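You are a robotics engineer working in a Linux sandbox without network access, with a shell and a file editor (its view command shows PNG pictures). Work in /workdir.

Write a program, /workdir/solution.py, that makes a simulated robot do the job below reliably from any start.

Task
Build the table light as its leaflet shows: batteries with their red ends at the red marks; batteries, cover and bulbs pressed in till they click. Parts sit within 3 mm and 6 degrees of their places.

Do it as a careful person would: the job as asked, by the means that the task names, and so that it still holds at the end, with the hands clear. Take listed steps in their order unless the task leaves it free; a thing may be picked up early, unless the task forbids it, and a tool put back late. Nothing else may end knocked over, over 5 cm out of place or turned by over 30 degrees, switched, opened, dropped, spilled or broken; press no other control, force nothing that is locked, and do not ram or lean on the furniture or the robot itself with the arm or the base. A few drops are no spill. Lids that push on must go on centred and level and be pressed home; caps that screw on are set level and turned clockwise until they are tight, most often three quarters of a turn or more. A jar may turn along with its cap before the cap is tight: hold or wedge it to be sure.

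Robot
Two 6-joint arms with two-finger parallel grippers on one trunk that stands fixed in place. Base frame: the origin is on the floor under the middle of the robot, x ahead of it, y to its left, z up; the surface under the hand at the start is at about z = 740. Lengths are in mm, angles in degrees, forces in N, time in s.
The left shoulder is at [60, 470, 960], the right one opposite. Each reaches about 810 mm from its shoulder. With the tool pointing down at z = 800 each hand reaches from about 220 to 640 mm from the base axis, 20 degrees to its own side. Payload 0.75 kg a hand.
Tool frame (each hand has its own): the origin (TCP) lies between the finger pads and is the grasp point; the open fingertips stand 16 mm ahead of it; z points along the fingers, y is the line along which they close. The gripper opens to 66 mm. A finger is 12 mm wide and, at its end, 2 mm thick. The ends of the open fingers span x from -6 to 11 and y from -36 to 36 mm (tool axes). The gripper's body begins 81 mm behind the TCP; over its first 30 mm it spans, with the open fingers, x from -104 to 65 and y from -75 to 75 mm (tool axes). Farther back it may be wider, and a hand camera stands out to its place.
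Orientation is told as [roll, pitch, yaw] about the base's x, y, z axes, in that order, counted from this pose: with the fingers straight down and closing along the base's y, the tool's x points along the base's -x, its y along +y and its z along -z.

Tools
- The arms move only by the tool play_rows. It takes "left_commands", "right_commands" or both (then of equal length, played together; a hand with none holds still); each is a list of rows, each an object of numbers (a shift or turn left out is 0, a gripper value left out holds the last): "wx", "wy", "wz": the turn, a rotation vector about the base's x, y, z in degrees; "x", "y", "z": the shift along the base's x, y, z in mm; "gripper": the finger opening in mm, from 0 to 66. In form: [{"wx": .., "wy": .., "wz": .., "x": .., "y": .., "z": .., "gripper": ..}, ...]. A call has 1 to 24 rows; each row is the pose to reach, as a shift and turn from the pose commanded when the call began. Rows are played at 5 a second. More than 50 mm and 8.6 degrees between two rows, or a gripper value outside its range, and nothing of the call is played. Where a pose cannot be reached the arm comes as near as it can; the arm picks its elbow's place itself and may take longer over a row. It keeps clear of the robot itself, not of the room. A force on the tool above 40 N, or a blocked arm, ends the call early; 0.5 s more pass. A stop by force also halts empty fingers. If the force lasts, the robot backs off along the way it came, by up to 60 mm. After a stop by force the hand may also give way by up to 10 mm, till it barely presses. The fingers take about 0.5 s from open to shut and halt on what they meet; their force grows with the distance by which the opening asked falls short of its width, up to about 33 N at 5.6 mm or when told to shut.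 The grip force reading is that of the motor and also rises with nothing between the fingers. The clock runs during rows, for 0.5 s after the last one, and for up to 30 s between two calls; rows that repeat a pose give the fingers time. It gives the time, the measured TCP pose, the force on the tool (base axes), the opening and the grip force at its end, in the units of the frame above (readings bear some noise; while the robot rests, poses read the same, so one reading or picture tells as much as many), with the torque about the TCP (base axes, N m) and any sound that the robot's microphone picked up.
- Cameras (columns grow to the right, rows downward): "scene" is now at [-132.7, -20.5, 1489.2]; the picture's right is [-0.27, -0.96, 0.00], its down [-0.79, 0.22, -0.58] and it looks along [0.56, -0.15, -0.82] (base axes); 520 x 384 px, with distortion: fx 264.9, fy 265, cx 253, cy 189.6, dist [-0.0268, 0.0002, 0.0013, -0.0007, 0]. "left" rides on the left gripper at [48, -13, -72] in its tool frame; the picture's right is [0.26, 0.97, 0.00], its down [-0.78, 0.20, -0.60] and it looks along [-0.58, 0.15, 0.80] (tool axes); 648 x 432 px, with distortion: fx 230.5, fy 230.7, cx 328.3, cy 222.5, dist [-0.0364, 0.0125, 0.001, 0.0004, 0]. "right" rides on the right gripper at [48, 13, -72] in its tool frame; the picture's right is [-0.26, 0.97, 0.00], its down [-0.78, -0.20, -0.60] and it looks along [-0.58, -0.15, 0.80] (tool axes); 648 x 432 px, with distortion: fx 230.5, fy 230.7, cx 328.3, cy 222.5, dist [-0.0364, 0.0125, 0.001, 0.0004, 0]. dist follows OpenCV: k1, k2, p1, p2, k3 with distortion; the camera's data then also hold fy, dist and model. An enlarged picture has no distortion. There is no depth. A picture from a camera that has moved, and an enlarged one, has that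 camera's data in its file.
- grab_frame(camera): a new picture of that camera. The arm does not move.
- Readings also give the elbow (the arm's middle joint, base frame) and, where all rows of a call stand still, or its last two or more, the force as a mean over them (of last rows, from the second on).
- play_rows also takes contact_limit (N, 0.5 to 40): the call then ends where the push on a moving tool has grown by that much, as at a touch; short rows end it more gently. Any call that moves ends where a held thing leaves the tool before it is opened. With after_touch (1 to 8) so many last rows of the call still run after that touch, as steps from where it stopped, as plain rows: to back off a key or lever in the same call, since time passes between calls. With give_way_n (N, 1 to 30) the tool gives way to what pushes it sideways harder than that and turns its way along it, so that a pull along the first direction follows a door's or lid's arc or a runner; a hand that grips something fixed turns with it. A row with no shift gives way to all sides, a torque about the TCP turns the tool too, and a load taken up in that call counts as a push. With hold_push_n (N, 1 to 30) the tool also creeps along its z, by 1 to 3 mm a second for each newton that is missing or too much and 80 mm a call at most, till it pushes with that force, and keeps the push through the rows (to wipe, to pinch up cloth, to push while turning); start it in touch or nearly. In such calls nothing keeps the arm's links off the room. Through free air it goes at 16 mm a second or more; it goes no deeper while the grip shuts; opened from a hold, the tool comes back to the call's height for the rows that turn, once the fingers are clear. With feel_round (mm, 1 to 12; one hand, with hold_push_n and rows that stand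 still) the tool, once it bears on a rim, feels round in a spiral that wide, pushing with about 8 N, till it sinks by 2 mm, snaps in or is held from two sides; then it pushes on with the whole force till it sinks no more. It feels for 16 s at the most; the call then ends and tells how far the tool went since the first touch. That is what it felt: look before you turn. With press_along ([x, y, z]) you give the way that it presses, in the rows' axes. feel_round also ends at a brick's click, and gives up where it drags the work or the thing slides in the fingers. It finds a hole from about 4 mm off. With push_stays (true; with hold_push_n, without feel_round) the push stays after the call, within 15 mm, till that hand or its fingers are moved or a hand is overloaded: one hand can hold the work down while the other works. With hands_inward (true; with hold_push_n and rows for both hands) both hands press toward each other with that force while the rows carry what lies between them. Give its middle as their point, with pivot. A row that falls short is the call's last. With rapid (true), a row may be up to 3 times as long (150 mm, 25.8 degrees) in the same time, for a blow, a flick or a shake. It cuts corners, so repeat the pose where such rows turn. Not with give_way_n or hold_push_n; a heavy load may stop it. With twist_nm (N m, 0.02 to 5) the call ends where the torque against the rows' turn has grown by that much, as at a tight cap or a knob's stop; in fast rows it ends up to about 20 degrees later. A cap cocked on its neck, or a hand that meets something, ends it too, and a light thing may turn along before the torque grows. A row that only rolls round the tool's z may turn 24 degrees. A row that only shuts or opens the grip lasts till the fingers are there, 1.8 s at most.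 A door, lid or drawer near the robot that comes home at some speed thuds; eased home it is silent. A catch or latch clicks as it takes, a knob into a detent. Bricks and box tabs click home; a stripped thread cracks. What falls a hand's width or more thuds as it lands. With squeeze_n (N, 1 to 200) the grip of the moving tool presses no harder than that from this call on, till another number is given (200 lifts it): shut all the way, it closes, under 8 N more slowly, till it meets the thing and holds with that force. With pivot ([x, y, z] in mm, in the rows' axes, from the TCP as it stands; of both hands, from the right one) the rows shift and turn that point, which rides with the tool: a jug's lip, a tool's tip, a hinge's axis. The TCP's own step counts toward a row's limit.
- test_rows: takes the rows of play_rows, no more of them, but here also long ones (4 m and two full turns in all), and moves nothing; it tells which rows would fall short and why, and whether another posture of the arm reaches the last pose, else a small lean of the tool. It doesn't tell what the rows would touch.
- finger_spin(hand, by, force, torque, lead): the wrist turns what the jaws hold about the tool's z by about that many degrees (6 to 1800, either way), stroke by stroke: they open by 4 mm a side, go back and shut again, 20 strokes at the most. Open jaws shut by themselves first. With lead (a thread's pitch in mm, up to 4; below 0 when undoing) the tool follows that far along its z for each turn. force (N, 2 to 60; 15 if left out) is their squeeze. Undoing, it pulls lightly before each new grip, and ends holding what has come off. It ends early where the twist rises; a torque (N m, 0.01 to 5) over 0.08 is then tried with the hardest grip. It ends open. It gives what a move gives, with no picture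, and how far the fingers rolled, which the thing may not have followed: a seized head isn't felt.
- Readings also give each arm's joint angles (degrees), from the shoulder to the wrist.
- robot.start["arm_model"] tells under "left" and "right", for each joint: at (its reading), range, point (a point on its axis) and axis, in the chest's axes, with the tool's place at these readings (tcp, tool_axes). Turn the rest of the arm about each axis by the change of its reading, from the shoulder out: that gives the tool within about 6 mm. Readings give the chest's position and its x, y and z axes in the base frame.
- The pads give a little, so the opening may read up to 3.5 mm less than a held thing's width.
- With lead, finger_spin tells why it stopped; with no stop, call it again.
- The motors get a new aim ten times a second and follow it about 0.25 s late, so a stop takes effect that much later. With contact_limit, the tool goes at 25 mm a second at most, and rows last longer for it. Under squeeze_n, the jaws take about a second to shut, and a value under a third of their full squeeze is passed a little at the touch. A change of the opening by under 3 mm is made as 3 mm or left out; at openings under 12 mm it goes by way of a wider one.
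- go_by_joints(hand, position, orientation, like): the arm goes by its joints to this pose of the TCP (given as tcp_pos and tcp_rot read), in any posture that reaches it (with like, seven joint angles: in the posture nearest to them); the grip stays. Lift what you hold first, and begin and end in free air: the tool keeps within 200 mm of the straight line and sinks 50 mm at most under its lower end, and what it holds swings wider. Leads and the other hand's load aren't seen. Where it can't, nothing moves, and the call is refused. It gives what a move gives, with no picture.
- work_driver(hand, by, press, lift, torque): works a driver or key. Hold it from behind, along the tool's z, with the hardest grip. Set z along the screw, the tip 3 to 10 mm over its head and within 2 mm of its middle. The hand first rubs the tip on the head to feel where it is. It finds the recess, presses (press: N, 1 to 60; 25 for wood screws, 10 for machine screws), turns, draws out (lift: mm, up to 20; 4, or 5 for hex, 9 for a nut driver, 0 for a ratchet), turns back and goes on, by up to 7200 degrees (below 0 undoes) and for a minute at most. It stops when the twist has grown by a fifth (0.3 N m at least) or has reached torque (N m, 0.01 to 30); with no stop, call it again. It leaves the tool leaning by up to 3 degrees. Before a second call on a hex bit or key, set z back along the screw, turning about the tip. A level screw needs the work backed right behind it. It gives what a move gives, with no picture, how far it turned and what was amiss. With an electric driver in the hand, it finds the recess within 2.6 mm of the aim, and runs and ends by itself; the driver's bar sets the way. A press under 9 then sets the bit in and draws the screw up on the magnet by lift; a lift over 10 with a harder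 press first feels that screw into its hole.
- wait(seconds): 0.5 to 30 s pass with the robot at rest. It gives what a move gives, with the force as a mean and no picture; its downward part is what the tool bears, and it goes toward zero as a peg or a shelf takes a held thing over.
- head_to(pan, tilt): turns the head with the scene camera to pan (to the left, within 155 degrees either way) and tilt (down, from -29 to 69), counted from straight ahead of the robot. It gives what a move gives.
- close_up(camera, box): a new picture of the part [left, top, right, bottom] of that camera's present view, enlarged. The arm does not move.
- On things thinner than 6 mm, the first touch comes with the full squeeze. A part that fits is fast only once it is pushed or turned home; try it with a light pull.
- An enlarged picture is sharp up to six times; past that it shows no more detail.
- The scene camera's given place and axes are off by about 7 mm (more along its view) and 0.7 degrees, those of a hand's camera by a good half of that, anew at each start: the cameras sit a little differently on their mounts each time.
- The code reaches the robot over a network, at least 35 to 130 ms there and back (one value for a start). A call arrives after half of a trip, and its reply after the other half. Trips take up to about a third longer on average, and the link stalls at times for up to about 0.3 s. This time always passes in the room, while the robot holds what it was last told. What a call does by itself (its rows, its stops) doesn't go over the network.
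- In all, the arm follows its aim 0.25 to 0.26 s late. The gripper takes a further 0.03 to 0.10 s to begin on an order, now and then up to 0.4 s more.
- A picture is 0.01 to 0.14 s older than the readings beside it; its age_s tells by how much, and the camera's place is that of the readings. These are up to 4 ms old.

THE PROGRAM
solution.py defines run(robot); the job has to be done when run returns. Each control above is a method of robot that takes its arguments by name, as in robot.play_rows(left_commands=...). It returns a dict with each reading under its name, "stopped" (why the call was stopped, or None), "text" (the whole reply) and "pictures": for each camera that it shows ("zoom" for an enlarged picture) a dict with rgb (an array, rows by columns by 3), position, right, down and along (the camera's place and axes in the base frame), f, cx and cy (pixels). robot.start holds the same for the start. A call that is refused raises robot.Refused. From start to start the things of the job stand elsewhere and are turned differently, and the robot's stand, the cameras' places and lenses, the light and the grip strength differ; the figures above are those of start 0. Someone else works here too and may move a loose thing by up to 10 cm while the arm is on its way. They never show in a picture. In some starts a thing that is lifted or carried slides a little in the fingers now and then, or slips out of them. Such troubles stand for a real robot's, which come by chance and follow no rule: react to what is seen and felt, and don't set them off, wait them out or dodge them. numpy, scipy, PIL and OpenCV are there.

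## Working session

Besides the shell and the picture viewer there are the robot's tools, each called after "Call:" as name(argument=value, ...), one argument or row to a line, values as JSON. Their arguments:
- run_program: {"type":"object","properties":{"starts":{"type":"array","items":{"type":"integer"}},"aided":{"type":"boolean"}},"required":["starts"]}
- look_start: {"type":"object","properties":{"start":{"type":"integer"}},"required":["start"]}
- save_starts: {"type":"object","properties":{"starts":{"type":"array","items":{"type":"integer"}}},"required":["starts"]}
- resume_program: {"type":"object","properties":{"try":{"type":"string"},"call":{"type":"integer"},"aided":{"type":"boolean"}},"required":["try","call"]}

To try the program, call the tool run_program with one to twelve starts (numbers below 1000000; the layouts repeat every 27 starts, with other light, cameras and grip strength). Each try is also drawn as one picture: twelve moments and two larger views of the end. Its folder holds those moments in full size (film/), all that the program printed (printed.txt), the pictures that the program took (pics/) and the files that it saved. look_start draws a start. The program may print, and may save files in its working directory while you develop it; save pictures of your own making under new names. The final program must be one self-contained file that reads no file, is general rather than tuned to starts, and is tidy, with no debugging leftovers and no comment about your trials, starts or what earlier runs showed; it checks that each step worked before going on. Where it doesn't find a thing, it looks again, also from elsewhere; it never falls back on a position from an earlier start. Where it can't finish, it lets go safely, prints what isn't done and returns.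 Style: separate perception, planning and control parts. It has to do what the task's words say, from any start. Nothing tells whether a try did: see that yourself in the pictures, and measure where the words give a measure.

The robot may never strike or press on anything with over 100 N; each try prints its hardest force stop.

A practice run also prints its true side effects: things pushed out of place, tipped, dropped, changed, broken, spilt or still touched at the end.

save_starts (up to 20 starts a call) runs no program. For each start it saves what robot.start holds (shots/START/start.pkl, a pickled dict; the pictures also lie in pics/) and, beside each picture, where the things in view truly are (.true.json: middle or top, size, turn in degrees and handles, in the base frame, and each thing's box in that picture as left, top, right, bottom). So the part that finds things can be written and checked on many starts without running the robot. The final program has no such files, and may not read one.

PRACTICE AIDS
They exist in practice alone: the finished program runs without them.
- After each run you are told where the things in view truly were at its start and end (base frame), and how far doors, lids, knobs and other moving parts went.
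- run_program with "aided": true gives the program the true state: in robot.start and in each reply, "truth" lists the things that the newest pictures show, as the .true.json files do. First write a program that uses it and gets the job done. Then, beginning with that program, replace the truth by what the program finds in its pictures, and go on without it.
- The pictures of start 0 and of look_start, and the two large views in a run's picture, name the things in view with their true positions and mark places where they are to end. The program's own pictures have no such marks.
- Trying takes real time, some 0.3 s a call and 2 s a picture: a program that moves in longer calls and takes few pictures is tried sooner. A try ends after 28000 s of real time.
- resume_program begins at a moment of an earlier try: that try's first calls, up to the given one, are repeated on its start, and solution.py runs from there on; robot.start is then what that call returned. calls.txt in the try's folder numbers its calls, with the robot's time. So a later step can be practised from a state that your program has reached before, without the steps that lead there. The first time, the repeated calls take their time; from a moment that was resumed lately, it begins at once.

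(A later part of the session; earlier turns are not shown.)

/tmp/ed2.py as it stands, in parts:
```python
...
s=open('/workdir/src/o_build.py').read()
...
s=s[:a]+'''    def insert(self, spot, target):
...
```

```bash
cd /workdir && python3 - <<'EOF'
import glob,re,collections,numpy as np
S=collections.defaultdict(list)
for f in sorted(glob.glob('runs/03[02345]*/log.txt')):
    part=None; seq=[]; run=f[5:16]
    def flush():
        if any(s[0]=='x' for s in seq): S[part].append((run,' '.join(seq)))
        seq.clear()
    for l in open(f):
        m=re.search(r'MOVE part=(\w+)',l)
        if m or 'no click here' in l: 
            flush()
            if m: part=m.group(1) if m.group(1) in('bulb','stem','battery','cover') else 'shade'
        m=re.search(r' enter N=([\d.]+) miss=\[(\S+) (\S+) (\S+)',l)
        if m:
            z=float(m.group(4)); e={'bulb':8,'stem':12,'battery':9,'cover':12,'shade':6}[part]
            if m.group(1)=='5.00' and z>=e-3: seq.append(f'x{z:.1f}')
            elif z<e-3: seq.append(f'{z:.1f}')
        if 'snap' in l and seq: seq.append('S')
    flush()
for k in S:
    print(k,len(S[k]),' | '.join(s for r,s in S[k]))
EOF
grep -n "^PEG" src/c_things.py
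```

```text
battery 5 x6.0 S | x6.1 5.5 S | x6.0 5.1 S | x6.4 5.9 S | x6.4 S
stem 62 x16.0 | x17.2 | x16.5 | x16.7 | x16.0 | x15.2 4.6 | x9.7 | x16.8 x16.6 x16.2 | x16.3 x15.7 | x18.2 x34.6 x17.1 | x16.0 | x16.1 x16.7 x16.6 x16.6 x16.3 x15.8 x19.3 | x15.4 | x17.2 | x16.2 x16.1 | x15.2 | x17.4 | x16.4 | x16.0 | x18.1 | x17.4 | x16.2 | x13.1 7.6 | x12.5 | x15.3 x16.0 | x16.5 | x16.5 8.3 | x15.4 | x15.8 | x17.2 | x16.6 x16.8 | x16.1 x16.3 | x17.3 | x15.8 x15.5 | x15.6 x15.6 8.9 | x9.1 | x16.2 | x16.7 | x17.2 x16.8 | x16.4 x16.2 | x16.6 | x16.4 | x16.5 | x15.7 | x16.3 | x16.3 | x16.7 | x15.7 x15.9 8.6 | x17.3 x24.4 | x17.6 | x16.8 | x16.8 | x16.7 | x16.8 | x15.9 7.4 | x16.0 | x16.8 | x16.2 | x17.2 | x16.3 | x16.0 x15.8 6.6 | x16.3 x16.4 x16.5 x16.4 x16.3
bulb 35 x10.2 x10.5 x10.1 2.9 x10.4 x10.3 | x8.6 2.6 S | x8.9 x8.9 0.7 | 2.9 2.7 x10.1 3.7 2.2 | x8.9 2.6 S | x9.3 2.0 S | x6.8 2.3 S | x8.4 4.2 S | x10.0 | x9.3 3.1 | x11.8 x12.7 x10.8 x5.2 x7.5 x6.0 | x7.9 2.3 S | x8.5 x6.7 x8.2 2.4 S | x5.9 2.5 2.7 S | x5.7 S | x6.1 x10.1 -2.7 4.8 | -2.5 x7.6 x7.3 x10.3 x7.1 | x9.9 x9.8 x10.1 4.1 S | x8.4 x5.7 2.0 S | x8.5 x8.5 x8.4 x10.1 x9.3 x9.9 | x8.1 1.9 | x5.7 x5.9 x8.3 x6.0 x8.0 x8.1 | x9.4 3.1 S | x9.1 x8.8 x8.7 2.8 S | x5.5 4.5 S | x8.9 1.5 | x8.6 2.5 S | x10.6 x9.2 x9.1 2.7 S | x9.0 0.9 | x10.1 3.1 | x5.9 x6.0 x10.8 4.8 x10.9 x5.3 | x8.6 3.8 S | x8.6 1.3 | x9.1 3.8 S | x8.5 1.9 S
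cover 7 x11.6 7.8 8.3 S | x12.0 6.2 S | x11.7 7.7 | x11.5 4.5 S | x12.2 x11.5 5.5 S | x12.2 6.8 S | x18.3 8.1 S
shade 3 x3.0 2.5 1.5 1.2 | x9.8 x3.5 | 0.6 0.5 x4.3
18:PEG = 18.0
```

```bash
cd /workdir && ls && wc -l src/*.py && df -h . | tail -1
```

```text
__pycache__
exp
pics
runs
shots
solution.py
src
start0
tools
v
    70 src/a_geom.py
   226 src/b_shapes.py
    84 src/c_things.py
   143 src/d_arm.py
   242 src/e_track.py
   125 src/f_calib.py
    99 src/g_eyes.py
   141 src/h_paint.py
   326 src/i_find.py
   103 src/i_gauge.py
   148 src/i_world.py
   137 src/j_room.py
   500 src/k_plan.py
   220 src/m_control.py
   318 src/n_scout.py
   397 src/o_carry.py
   188 src/p_build.py
  3467 total
/dev/vda        252G   42G   40G  51% /
```

```bash
cd /workdir && cat src/o_carry.py
```

```text
# ======================================================================================
# Control, part 3: picking parts up
# ======================================================================================


class Lost(Trouble):
    """A thing is not where it should be."""


class Blocked(Trouble):
    """A hand cannot get to a part."""


def centred(hold, nominal):
    """A part's pose in the tool frame once the pads have drawn it to their middle and squared it."""
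    error = twist_between(nominal, hold, PADS) * [1, 0, 1, 0.3, 1, 0.3]
    error[[3, 5]] = error[[3, 5]].clip(-1.5, 1.5)
    return twist_pose(error, PADS) @ nominal


def take_hold(arm, tool, grip, opening):
    """Lowers the open hand from above to the tool pose and grips. Gives the joints' sag, and
    leaves the hand open and above again if that fails."""
    up = way_in(tool)
    arm.glide(shifted(tool, 31 * up), opening=opening)
    sag = arm.sag
    arm.close_in(PADS, apply(tool, PADS) + 21 * up, 1.3, up)
    repeats = sum(np.linalg.norm(miss[:3, 3] - tool[:3, 3]) < 15 for miss in arm.misses)
    slack = 3.5 + min(repeats, 2)  # what holds the fingers up time and again is likely to be the ground
    blocked = arm.come_down(PADS, apply(tool, PADS), 1.1, up) > slack
    if not blocked:
        arm.set_opening(0, squeeze_n=grip.squeeze)
    note('grip', miss=twist_between(tool, arm.tool), width=arm.width, f=arm.force, ff=arm.reply[arm.hand + '_finger_force'])  #D
    if blocked or not grip.width - 5 < arm.width < grip.width + 3:
        arm.set_opening(opening, squeeze_n=FULL_SQUEEZE)
        arm.glide(shifted(tool, HOVER * up), 9, sag)
        raise Blocked("the fingers met something on the way down") if blocked else Trouble("the grip missed")
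    return sag


class Carry:
    """One part in one hand, from its pick to its release."""

    def __init__(self, crew, planner, move):
        self.crew, self.planner, self.bench, self.move = crew, planner, planner.bench, move
        self.part, self.arm = move.part, move.arm
        self.hold, self.origin = None, None  # the part's pose in the tool frame; the spot it was taken from
        self.aimed = move.tool  # the tool's last goal

    @property
    def holding(self):
        return self.arm.load is not None and self.arm.width > self.move.grip.width - 6

    @property
    def grip(self):
        """The grip as it has turned out."""
        return Grip(inv(self.hold), self.move.grip.width, self.move.grip.squeeze, 0.0)

    def view(self, margin, least=0.3, also=()):
        """A view from the hand of the part, with so many mm round it, and of further points."""
        points = self.part.centre + (self.part.reach + margin) * directions(30)
        return self.crew.eyes.from_hand(self.arm, np.vstack([points, *also]), least)

    def inspect(self):
        """Measures the part from close by and suits the move to that; gives by how much higher than
        on the map the hand sees it."""
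        part, bench, failed = self.part, self.bench, []
        for _ in range(4):
            move = self.move
            self.crew.travel(self.arm, self.planner.look_posture(move, failed), bench.obstacles(), FULL_OPENING)
            view = self.view(14)
            T0 = part.T  #D
            if not gauge_loose(part, view, bench, lenient=part.credit >= FOUND_AGAIN):
                if failed:
                    raise Lost(f"{part.name}: not found where it was")
                failed.append(self.arm.q)
                continue
            rival = part.name == "stem" and abs(part.T[2, 2]) < 0.7 and likelier_stem(part, view, bench)
            if rival:
                bench.parts[bench.parts.index(part)] = rival
                raise Blocked("stem: it is of another length")
            gauge_ground(part, view, bench)
            over = bench.settle(part, view.eye)
            self.move = self.planner.revised(move)
            if self.move is None:
                raise Blocked(f"{part.name}: out of reach where it is")
            note('inspect', d=twist_between(T0, part.T, part.centre), over=over, grip=rotvec(TOOL_DOWN @ self.move.grip.T[:3, :3]), w=self.move.grip.width, open=self.move.opening, cost=self.move.cost)  #D
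            self.arm = self.move.arm
            if self.arm is move.arm and np.linalg.norm(twist_between(move.tool, self.move.tool)[3:]) < 28:
                break
        return over

    def pick(self):
        over = self.inspect()
        arm, part, move = self.arm, self.part, self.move
        self.aimed = shifted(move.tool, over * UP + self.planner.easing(move))
        self.origin, up = Spot(part.T), way_in(move.tool)
        note('eased', by=self.aimed[:2, 3] - move.tool[:2, 3]) if (self.aimed[:2, 3] != move.tool[:2, 3]).any() else None  #D
        self.crew.travel(arm, arm.posture_for(shifted(self.aimed, HOVER * up)), self.bench.obstacles(), move.opening)
        sag = self.take(shifted(part.T, over * UP), self.aimed, move.opening)
        arm.glide(shifted(arm.tool, HOVER * up), 9, sag)
        self.look()

    def take(self, T, tool, opening):
        """Grips the part, which is at T, with the tool at that pose; gives the joints' sag."""
        arm, part, grip = self.arm, self.part, self.move.grip
        sag = take_hold(arm, tool, grip, opening)
        met = inv(arm.tool) @ T
        self.hold = centred(met, like(part.shape, inv(grip.T), met))
        arm.load = apply(self.hold, part.corners)
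        return sag

    def look(self, least=0.3, also=()):
        """Measures how the part sits in the hand, in a view that shows further points too; gives that."""
        arm, part = self.arm, self.part
        part.T = arm.tool @ self.hold
        if not self.holding:
            raise Lost(f"{part.name}: it slipped out of the fingers")
        view = self.view(6, least, also)
        fit = gauge_held(part, view, arm.tool, self.bench.sight_blockers(but=part))
        note('held', view, [Thing(part.name, part.shape, fit.T)], share=fit.share, n=fit.count, d=twist_between(self.hold, inv(arm.tool) @ fit.T, PADS), w=arm.width)  #D
        if fit.share > 0.45:
            self.hold = inv(arm.tool) @ fit.T
        part.T, arm.load = arm.tool @ self.hold, apply(self.hold, part.corners)
        return view


# ======================================================================================
# Control, part 4: putting parts in place
# ======================================================================================

HOME = 2.1  # how far over its place a part may be seen when it is down
BOTTOM = 1.0  # a part that gets lower than this over its place has sunk past its click
ENTERING_PUSHES = ((3.0, 0.0), (7.0, 0.0), (5.0, 3.0))  # newtons, and mm of stirring
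SEATING_PUSHES = (3.0, 8.0, 15.0)
CLICK_PUSHES = (0.2, 0.45, 0.66)  # as shares of the fingers' squeeze: beyond that a part slides
TOP_PUSHES = (8.0, 20.0, 29.0)
TOP_OPENINGS = {"battery": 6.0, "cover": 12.0, "bulb": 6.0}
# Where a part is aimed in each attempt, in mm along the camera's sight and across it.
AIMS = [(0, 0), (0, 0), (1.3, 0), (-1.3, 0), (0, 1.3), (0, -1.3)]


class Misfit(Trouble):
    """A part does not belong in the seat in which it is tried."""


class Placing:
    """The putting of a held part on a spot."""

    def __init__(self, carry, spot):
        self.carry, self.spot, self.arm, self.part, self.bench = carry, spot, carry.arm, carry.part, carry.bench
        self.target = None  # the spot's pose as the hand's camera shows it
        self.sag = None  # the joints' sag before the part touches anything
        self.release, self.arm.clicked = FULL_OPENING, False

    @property
    def clicked(self):
        return self.spot.clicks and self.arm.clicked

    @property
    def lead(self):
        """The point of the part that has to find its way in, in the tool frame."""
        upright = isinstance(self.part.shape, Turned) and abs(self.part.T[2, 2]) > 0.9
        return apply(self.carry.hold, np.zeros(3) if upright else self.part.middle)

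    def tool_over(self, height):
        """The tool's pose when the part is so high over the target."""
        return shifted(self.target, height * UP) @ inv(self.carry.hold)

    def goal(self, height):
        return apply(self.tool_over(height), self.lead)

    @property
    def off(self):
        """How far the lead is from where it is to end."""
        return apply(self.arm.tool, self.lead) - self.goal(0)

    def is_within(self, height):
        """Whether the part is in its guide, and lower over the target than that."""
        return self.off[2] < height and np.hypot(*self.off[:2]) < 8

    def carry_out(self):
        self.bring_over()
        if self.spot.guide:
            self.insert()
        else:
            self.lay_down()

    def look(self, guide_may_hide=False):
        """Measures both the part in the hand and the spot."""
        spot = self.spot
        if spot.guide:
            least = 0.3 if spot.guide.name == "stem" else 0.55
            self.sight(self.carry.look(least, spot.T[:3, 3] + 32 * directions(20)), guide_may_hide)
        else:
            self.carry.look()
            self.target = like(self.part.shape, spot.T, self.part.T)

    def sight(self, view, guide_may_hide):
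        """Sets the target by how the view shows the guide; the map of the base follows that."""
        bench, spot, guide = self.bench, self.spot, self.spot.guide
        seen = gauge_guide(guide, view, bench.sight_blockers(but=guide))
        note('guide', view, [Thing(guide.name, guide.shape, seen.T), self.part], bench.sight_blockers(but=guide), share=seen.share, n=seen.count, d=twist_between(guide.T, seen.T, spot.T[:3, 3]))  #D
        if not (guide_may_hide and seen.count < (75 if "shade" in self.part.name else 55)):
            if seen.share < 0.5 or seen.count < 20:
                raise Lost(f"{guide.name}: not found where it was")
            self.target = seen.T @ spot.local
            if guide is bench.base:
                bench.move_base(seen.T)
            elif spot.seat:
                bench.move_base(shifted(bench.base.T, apply(seen.T, guide.middle) - guide.centre))
        self.target = like(self.part.shape, self.target, self.part.T)

    def bring_over(self):
        """Carries the part to above the spot, anew if either turns out to have shifted."""
        arm, part, carry = self.arm, self.part, self.carry
        for _ in range(3):
            plan = carry.planner.put_pose(arm, part, self.spot, carry.grip)
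            if plan is None:
                raise Trouble(f"{part.name}: it cannot be put there as it sits in the fingers")
            carry.aimed, self.release = plan
            above = arm.posture_for(shifted(carry.aimed, self.spot.hover * UP))
            carry.crew.travel(arm, above, self.bench.obstacles(but=part))
            self.look()
            if np.linalg.norm(twist_between(carry.aimed, self.tool_over(0))) < 14:
                return
        raise Trouble(f"{part.name}: it keeps shifting")

    def lay_down(self):
        arm = self.arm
        arm.glide(self.tool_over(12))
        self.sag = arm.sag
        arm.close_in(self.lead, self.goal(0), 3.0)
        arm.press(arm.aim, self.lead, 2.0)
        arm.relax(self.sag)
        self.part.T = arm.tool @ self.carry.hold
        self.bench.settle(self.part)
        self.let_go(self.spot.hover)

    def insert(self):
        """Puts the part into its guide and lets go of it there. A click counts, whatever follows it."""
        part, seat = self.part, self.spot.seat
        try:
            self.work_in()
        except Trouble:
            if not self.clicked:
                raise
        if self.clicked:
            self.bench.seat(part, seat)
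            return self.let_go(self.spot.hover)
        self.let_go(self.spot.hover)
        self.confirm()
        if seat:
            self.bench.seat(part, seat, mute=seat.clicks)

    def work_in(self):
        for aim in AIMS:
            self.line_up(*aim)
            if self.go_in():
                return
            self.lift_out()
            self.look()
        raise Trouble(f"{self.part.name}: it does not go in")

    def line_up(self, along, across):
        """Turns the part as it has to be on its way down to just over the spot, and moves the target
        aside by so many mm along the camera's sight and across it."""
        arm, part = self.arm, self.part
        arm.glide(self.tool_over(self.spot.clear + 13))
        self.look()
        for height in (9, 6):
            held = arm.tool @ self.carry.hold
            self.target = like(part.shape, self.target, held)
            if np.linalg.norm(twist_between(held, self.target)[3:]) > min(1.5, 55 / part.reach):
                arm.glide(self.tool_over(self.spot.clear + height))
        sight = unit((self.target[:3, 3] - apply(arm.tool, arm.mount[:3, 3])) * [1, 1, 0])
        self.target, self.sag = shifted(self.target, along * sight + across * np.cross(UP, sight)), arm.sag

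    def go_in(self):
        """One attempt from just over the guide; tells whether the part is to stay as it ends."""
        arm, part, spot, carry = self.arm, self.part, self.spot, self.carry
        over = arm.close_in(self.lead, self.goal(spot.entry + 2), spot.tolerance)
        note('lined', miss=twist_between(self.target, arm.tool @ carry.hold), f=arm.force, q=arm.q)  #D
        if over > 8 and spot.seat and any(seat.rank > spot.seat.rank for seat in self.bench.free_seats(part)):
            self.bench.rule_out(part, spot.seat)
            self.lift_out()
            raise Misfit(f"{part.name}: it does not come down here, so it is tried elsewhere")
        hold, lowest = carry.hold, self.push_in()
        arm.relax(self.sag)
        if self.clicked:
            return True
        slid = max(-self.off[2], 0.0)
        carry.hold = inv(arm.tool) @ shifted(arm.tool @ hold, slid * UP)
        self.look(guide_may_hide=True)
        note('seated', off=twist_between(self.target, part.T), home=self.is_within(HOME), f=arm.force, slid=slid, lowest=lowest)  #D
        if not spot.clicks:
            return self.is_within(HOME)
        bottomed = lowest < BOTTOM and slid < 2 and self.is_within(BOTTOM)
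        if not (bottomed and self.bench.has_choice(part, spot.seat)):
            if not self.is_within(spot.entry - 3):
                return False
            grasp, spot_held = arm.tool, apply(inv(hold), PADS)
            pressed = self.push_on_top()
            if self.clicked:
                return True
            carry.take(part.T, shifted(grasp, apply(part.T, spot_held) - apply(grasp, PADS)), self.release)
            self.look(guide_may_hide=True)
            note('retaken', off=twist_between(self.target, part.T), pressed=pressed)  #D
            if not (pressed and self.is_within(2 * HOME if part.name == "bulb" else BOTTOM)):
                return False
        if part.refusals[spot.seat.rank] >= MOST_REFUSALS:
            return True
        part.refusals[spot.seat.rank] += 1
        self.lift_out()
        raise Misfit(f"{part.name}: no click here, so it is tried elsewhere")

    def push_in(self):
        """Sets the part on its guide with a light push and, if it enters, presses it home: till it
        is down or, if it is to click, till it clicks or slides in the fingers. Gives how low over
        the target it got before the last and hardest push."""
        arm, spot = self.arm, self.spot
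        arm.creep(self.lead, self.goal(spot.entry - 2))
        touch = arm.aim
        for newtons, stir in ENTERING_PUSHES:
            arm.press(touch, self.lead, newtons, stir)
            note('enter', N=newtons, miss=twist_between(self.target, arm.tool @ self.carry.hold), f=arm.force, click=int(self.clicked))  #D
            if self.off[2] < spot.entry - 3 or self.clicked:
                break
        else:
            return self.off[2]
        touch, heights = arm.lowered(touch, spot.entry - 2 - 2 * spot.clicks), [self.off[2]]
        with suppress(Trouble):
            for newtons in arm.squeeze * np.array(CLICK_PUSHES) if spot.clicks else SEATING_PUSHES:
                if self.clicked:
                    break
                arm.press(touch, self.lead, newtons)
                note('press', N=newtons, miss=twist_between(self.target, arm.tool @ self.carry.hold), f=arm.force, click=int(self.clicked), w=arm.width)  #D
                heights.append(self.off[2])
                if heights[-1] < (-1.0 if spot.clicks else 1.3):
                    break
        return min(heights[:3])

    def push_on_top(self):
        """Lets go of the part and presses on its top till it clicks, as the pads' friction alone
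        may be too weak for that. Tells whether the fingers stayed on it; without a click, makes
        sure that the part is still there."""
        arm, part, opening = self.arm, self.part, TOP_OPENINGS[self.part.name]
        centre = part.centre  #D
        self.let_go(part.top[2] + 10 - apply(arm.tool, FINGER_END.corners)[:, 2].min())
        gauge_loose(part, self.carry.view(14), self.bench)
        above, (tool, point) = arm.tool, self.carry.planner.press_pose(arm, part, opening)
        note('topfrom', d=part.centre - centre, point=point, turn=twist_between(arm.tool, tool)[3:], z=tool[:3, 2])  #D
        arm.glide(shifted(tool, 10 * UP), opening=opening)
        goal, stays = apply(tool, point), True
        arm.come_down(point, goal, 0.8)
        touch, height = arm.aim, arm.tool[2, 3]
        with suppress(Trouble):
            for newtons in TOP_PUSHES:
                if stays and not self.clicked:
                    arm.press(arm.lowered(touch, height - arm.tool[2, 3]), point, newtons)
                    off = apply(arm.tool, point) - goal
                    stays = off[2] > -9 and np.hypot(*off[:2]) < 6
                    note('top', N=newtons, off=off, f=arm.force, click=int(self.clicked), w=arm.width)  #D
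        with suppress(Trouble):
            arm.relax(self.sag)
        arm.set_opening(opening + 8)
        arm.glide(shifted(arm.tool, 8 * UP), 8, self.sag)
        if not self.clicked:
            arm.glide(above, opening=self.release)
            if not gauge_loose(part, self.carry.view(14), self.bench):
                raise Lost(f"{part.name}: it gave way under the fingers")
        return stays

    def lift_out(self):
        self.arm.glide(shifted(self.arm.tool, (self.spot.hover - self.off[2]) * UP), 7, self.sag)

    def let_go(self, height):
        arm = self.arm
        arm.set_opening(self.release, squeeze_n=FULL_SQUEEZE)
        arm.load = None
        arm.glide(shifted(arm.tool, height * way_in(arm.tool)), 8, self.sag)

    def confirm(self):
        """Looks whether the part has stayed where it was put."""
        part = self.part
        part.T = like(part.shape, self.spot.T, part.T)
        view = self.carry.view(25, 0.5)
        if not gauge_loose(part, view, self.bench):
            raise Lost(f"{part.name}: it did not stay where it was put")
        self.sight(view, guide_may_hide=True)
        off = twist_between(like(part.shape, self.target, part.T), part.T)
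        note('stayed', off=off)  #D
        if np.hypot(*off[:2]) > 8 or off[2] > 4 or np.linalg.norm(off[3:]) > 6:
            raise Trouble(f"{part.name}: it sits askew")
        part.T = like(part.shape, self.spot.T, part.T)
```

```bash
cd /workdir && grep -n "enter\|press \|seated\|top \|does not go" runs/035_start75/log.txt | cut -c1-150 | sed -n '40,100p'; cat tools/build.sh
```

```text
252:526 c457 632s seated off=[-2.9 -0.1 0.6 0.0 3.0 -0.1] home=True f=[1.9 -6.4 -3.4] slid=0.00 lowest=0.19
260:543 c469 647s enter N=3.00 miss=[-0.2 -0.4 2.3 0.6 1.2 0.6] f=[-3.3 9.1 4.1] click=0
261:544 c470 648s press N=5.28 miss=[0.7 -1.9 2.2 0.4 0.8 0.3] f=[-1.4 4.5 8.4] click=0 w=13.60
262:545 c471 650s press N=11.88 miss=[0.4 -2.9 1.8 0.3 0.7 0.5] f=[0.8 0.7 15.1] click=0 w=13.60
264:547 c472 651s press N=17.42 miss=[0.2 -3.4 0.4 0.3 0.5 0.1] f=[2.0 -5.3 20.7] click=1 w=13.60
308:652 c564 782s enter N=3.00 miss=[-0.7 0.9 1.0 1.3 0.6 0.2] f=[-3.7 5.8 1.3] click=0
309:653 c565 783s press N=5.24 miss=[0.3 -0.1 0.7 1.0 0.3 0.2] f=[-2.1 3.4 6.8] click=0 w=13.80
310:654 c566 784s press N=11.79 miss=[1.3 0.2 0.2 1.1 0.3 0.2] f=[-3.1 5.1 13.3] click=0 w=13.80
311:655 c567 786s press N=17.29 miss=[1.4 0.1 0.0 1.1 0.3 0.2] f=[-0.1 2.6 19.7] click=0 w=13.80
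314:659 c569 787s seated off=[-3.1 -0.4 0.7 -0.4 2.8 -0.0] home=True f=[-1.2 0.9 1.9] slid=0.00 lowest=0.23
322:680 c585 806s enter N=3.00 miss=[0.2 -0.4 2.5 -0.6 -0.4 -0.0] f=[0.3 -0.7 2.2] click=0
323:681 c586 807s press N=5.32 miss=[0.7 0.2 0.5 -0.4 -0.5 -0.2] f=[-2.1 4.0 6.7] click=0 w=13.80
324:682 c587 808s press N=11.97 miss=[1.1 0.2 0.3 -0.4 -0.7 -0.2] f=[-1.4 3.3 14.4] click=0 w=13.80
325:683 c588 810s press N=17.56 miss=[1.4 -0.2 0.1 -0.4 -0.8 -0.1] f=[-0.5 -0.9 19.9] click=0 w=13.80
328:687 c590 811s seated off=[-0.1 -0.2 3.2 -2.0 -0.8 0.0] home=False f=[-2.8 6.5 0.2] slid=0.00 lowest=0.28
332:694 c597 820s top N=8.00 off=[-0.4 0.9 -2.8] f=[-1.2 2.2 11.5] click=0 w=5.80
333:695 c598 821s top N=20.00 off=[-0.8 -0.1 -3.2] f=[-1.5 3.3 25.1] click=0 w=5.80
334:696 c599 823s top N=29.00 off=[-0.9 -0.3 -3.5] f=[-2.3 5.7 32.9] click=0 w=6.10
349:726 c624 856s enter N=3.00 miss=[-0.9 1.1 2.2 0.6 1.4 -0.1] f=[-3.6 1.7 3.8] click=0
350:727 c625 857s press N=5.20 miss=[0.0 -0.6 2.1 0.1 1.4 -0.1] f=[-2.5 1.4 7.0] click=0 w=13.80
351:728 c626 859s press N=11.70 miss=[0.6 -0.5 1.3 0.1 1.3 0.0] f=[-2.2 3.0 13.6] click=0 w=13.80
353:730 c627 860s press N=17.16 miss=[0.7 -0.2 0.0 0.1 1.5 0.1] f=[-1.1 1.5 18.3] click=1 w=13.80
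373:773 c661 926s enter N=3.00 miss=[0.3 0.0 5.8 0.4 -0.1 -0.1] f=[-2.1 6.3 5.3] click=0
374:774 c662 928s enter N=7.00 miss=[0.3 -0.7 5.8 0.7 -0.1 -0.3] f=[-2.6 3.7 9.4] click=0
375:775 c663 932s enter N=5.00 miss=[0.6 -0.9 5.9 0.5 -0.1 -0.2] f=[-1.9 4.1 7.9] click=0
378:779 c665 933s seated off=[0.0 -1.0 6.2 0.8 1.4 -0.0] home=False f=[-2.6 5.6 0.4] slid=0.00 lowest=5.86
385:795 c677 946s enter N=3.00 miss=[0.0 -0.5 6.2 -0.1 0.8 0.3] f=[-1.9 5.1 5.3] click=0
386:796 c678 947s enter N=7.00 miss=[0.1 -0.8 5.9 -0.1 0.7 0.2] f=[-1.0 1.7 10.3] click=0
387:797 c679 951s enter N=5.00 miss=[0.2 -1.7 6.0 0.1 0.2 0.0] f=[-1.3 4.2 7.7] click=0
390:801 c681 952s seated off=[-0.0 -1.6 6.3 -0.3 1.0 -0.0] home=False f=[0.3 0.3 1.7] slid=0.00 lowest=5.99
397:817 c693 965s enter N=3.00 miss=[1.8 -2.3 10.6 -0.6 -0.3 -0.2] f=[-2.3 5.8 6.7] click=0
398:818 c694 966s enter N=7.00 miss=[1.9 -3.4 10.8 -0.6 -0.4 -0.5] f=[0.0 -1.5 10.3] click=0
399:819 c695 970s enter N=5.00 miss=[2.6 -2.6 10.8 -0.7 -0.7 -0.4] f=[-1.4 2.7 8.8] click=0
402:823 c697 971s seated off=[2.5 -2.3 11.4 -0.9 -0.6 -0.0] home=False f=[1.9 -4.1 -0.7] slid=0.00 lowest=10.83
409:842 c712 986s enter N=3.00 miss=[-1.3 -1.6 5.3 0.2 1.4 0.0] f=[-2.3 5.3 3.5] click=0
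410:843 c713 988s enter N=7.00 miss=[-0.5 -0.6 4.8 0.6 1.2 0.1] f=[-1.2 5.6 6.7] click=0
411:844 c714 989s press N=5.20 miss=[0.3 -2.9 5.0 0.1 0.8 -0.0] f=[0.4 1.2 8.1] click=0 w=13.80
412:845 c715 991s press N=11.70 miss=[0.6 -2.4 4.6 0.3 0.7 0.1] f=[-0.9 5.3 16.0] click=0 w=13.80
413:846 c716 992s press N=17.16 miss=[0.5 -2.4 4.3 0.3 0.7 0.1] f=[-0.6 0.7 20.2] click=0 w=13.80
416:850 c718 993s seated off=[1.0 -1.9 5.3 -0.1 1.3 -0.0] home=False f=[-0.8 0.7 0.1] slid=0.00 lowest=4.59
423:865 c729 1005s enter N=3.00 miss=[1.9 -1.0 10.8 -0.8 -1.2 -0.6] f=[-0.9 3.5 8.9] click=0
424:866 c730 1006s enter N=7.00 miss=[2.2 -0.8 10.7 -0.6 -1.3 -0.5] f=[-1.6 3.9 14.6] click=0
425:867 c731 1010s enter N=5.00 miss=[3.6 -1.3 10.9 -0.9 -1.5 -0.6] f=[-1.5 3.5 11.7] click=0
428:871 c733 1011s seated off=[3.4 -1.3 11.2 -0.7 -1.0 0.0] home=False f=[-2.8 4.4 1.2] slid=0.00 lowest=10.90
435:885 c743 1021s enter N=3.00 miss=[0.2 -1.1 5.7 -1.5 0.6 -0.5] f=[-1.1 0.3 6.2] click=0
436:886 c744 1023s enter N=7.00 miss=[0.4 -0.4 5.2 -1.3 0.5 -0.4] f=[-2.7 3.2 10.5] click=0
437:887 c745 1027s enter N=5.00 miss=[1.1 -0.6 5.3 -1.3 0.3 -0.2] f=[-1.3 -0.7 7.2] click=0
440:891 c747 1028s seated off=[1.6 -0.6 5.8 -1.4 0.6 0.0] home=False f=[0.0 -3.1 2.1] slid=0.00 lowest=5.29
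443:895 c749 1030s TROUBLE why=bulb: it does not go in
462:945 c791 1092s enter N=3.00 miss=[-0.8 1.3 1.8 0.2 0.4 0.2] f=[-0.8 0.2 4.6] click=0
463:946 c792 1094s press N=5.16 miss=[0.3 0.9 1.8 0.2 -0.1 0.1] f=[-0.9 2.5 7.7] click=0 w=13.80
464:947 c793 1095s press N=11.61 miss=[0.2 0.5 1.3 0.0 -0.0 0.2] f=[-0.3 1.1 15.6] click=0 w=13.80
465:948 c794 1096s press N=17.03 miss=[0.0 0.6 1.0 0.1 -0.1 0.3] f=[-1.8 1.6 20.3] click=0 w=13.80
468:952 c796 1098s seated off=[-0.4 0.3 2.0 -0.0 -0.5 0.0] home=True f=[0.5 1.1 0.3] slid=0.00 lowest=1.33
472:961 c805 1109s top N=8.00 off=[-0.1 1.0 -1.9] f=[0.3 0.0 5.3] click=0 w=5.60
474:963 c806 1110s top N=20.00 off=[-0.3 1.9 -6.1] f=[0.7 -0.3 17.5] click=1 w=6.70
519:1069 c901 1233s enter N=3.00 miss=[0.1 0.5 2.5 -0.8 -0.6 -0.7] f=[-3.5 1.2 2.4] click=0
520:1070 c902 1235s press N=5.28 miss=[0.1 -0.5 1.8 -1.0 -0.6 -0.7] f=[-0.2 -1.2 6.5] click=0 w=13.80
521:1071 c903 1236s press N=11.88 miss=[0.4 -1.1 0.9 -1.1 -0.6 -0.6] f=[-3.6 1.7 14.8] click=0 w=13.80
523:1073 c904 1238s press N=17.42 miss=[0.7 -1.2 0.3 -1.1 -0.6 -0.6] f=[-2.1 2.6 19.1] click=1 w=13.80
#!/bin/sh
# build.sh [LIMIT seconds] [state file to resume from] [extra file]: sources + practice harness -> solution.py
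cd /workdir; (cat src/*.py; echo "MAXBAD=${MAXBAD:-6}; LIMIT=${1:-2400}; RESUME='$2'"; cat exp/dog.py $3) > solution.py; python3 -m py_compile solution.py
```

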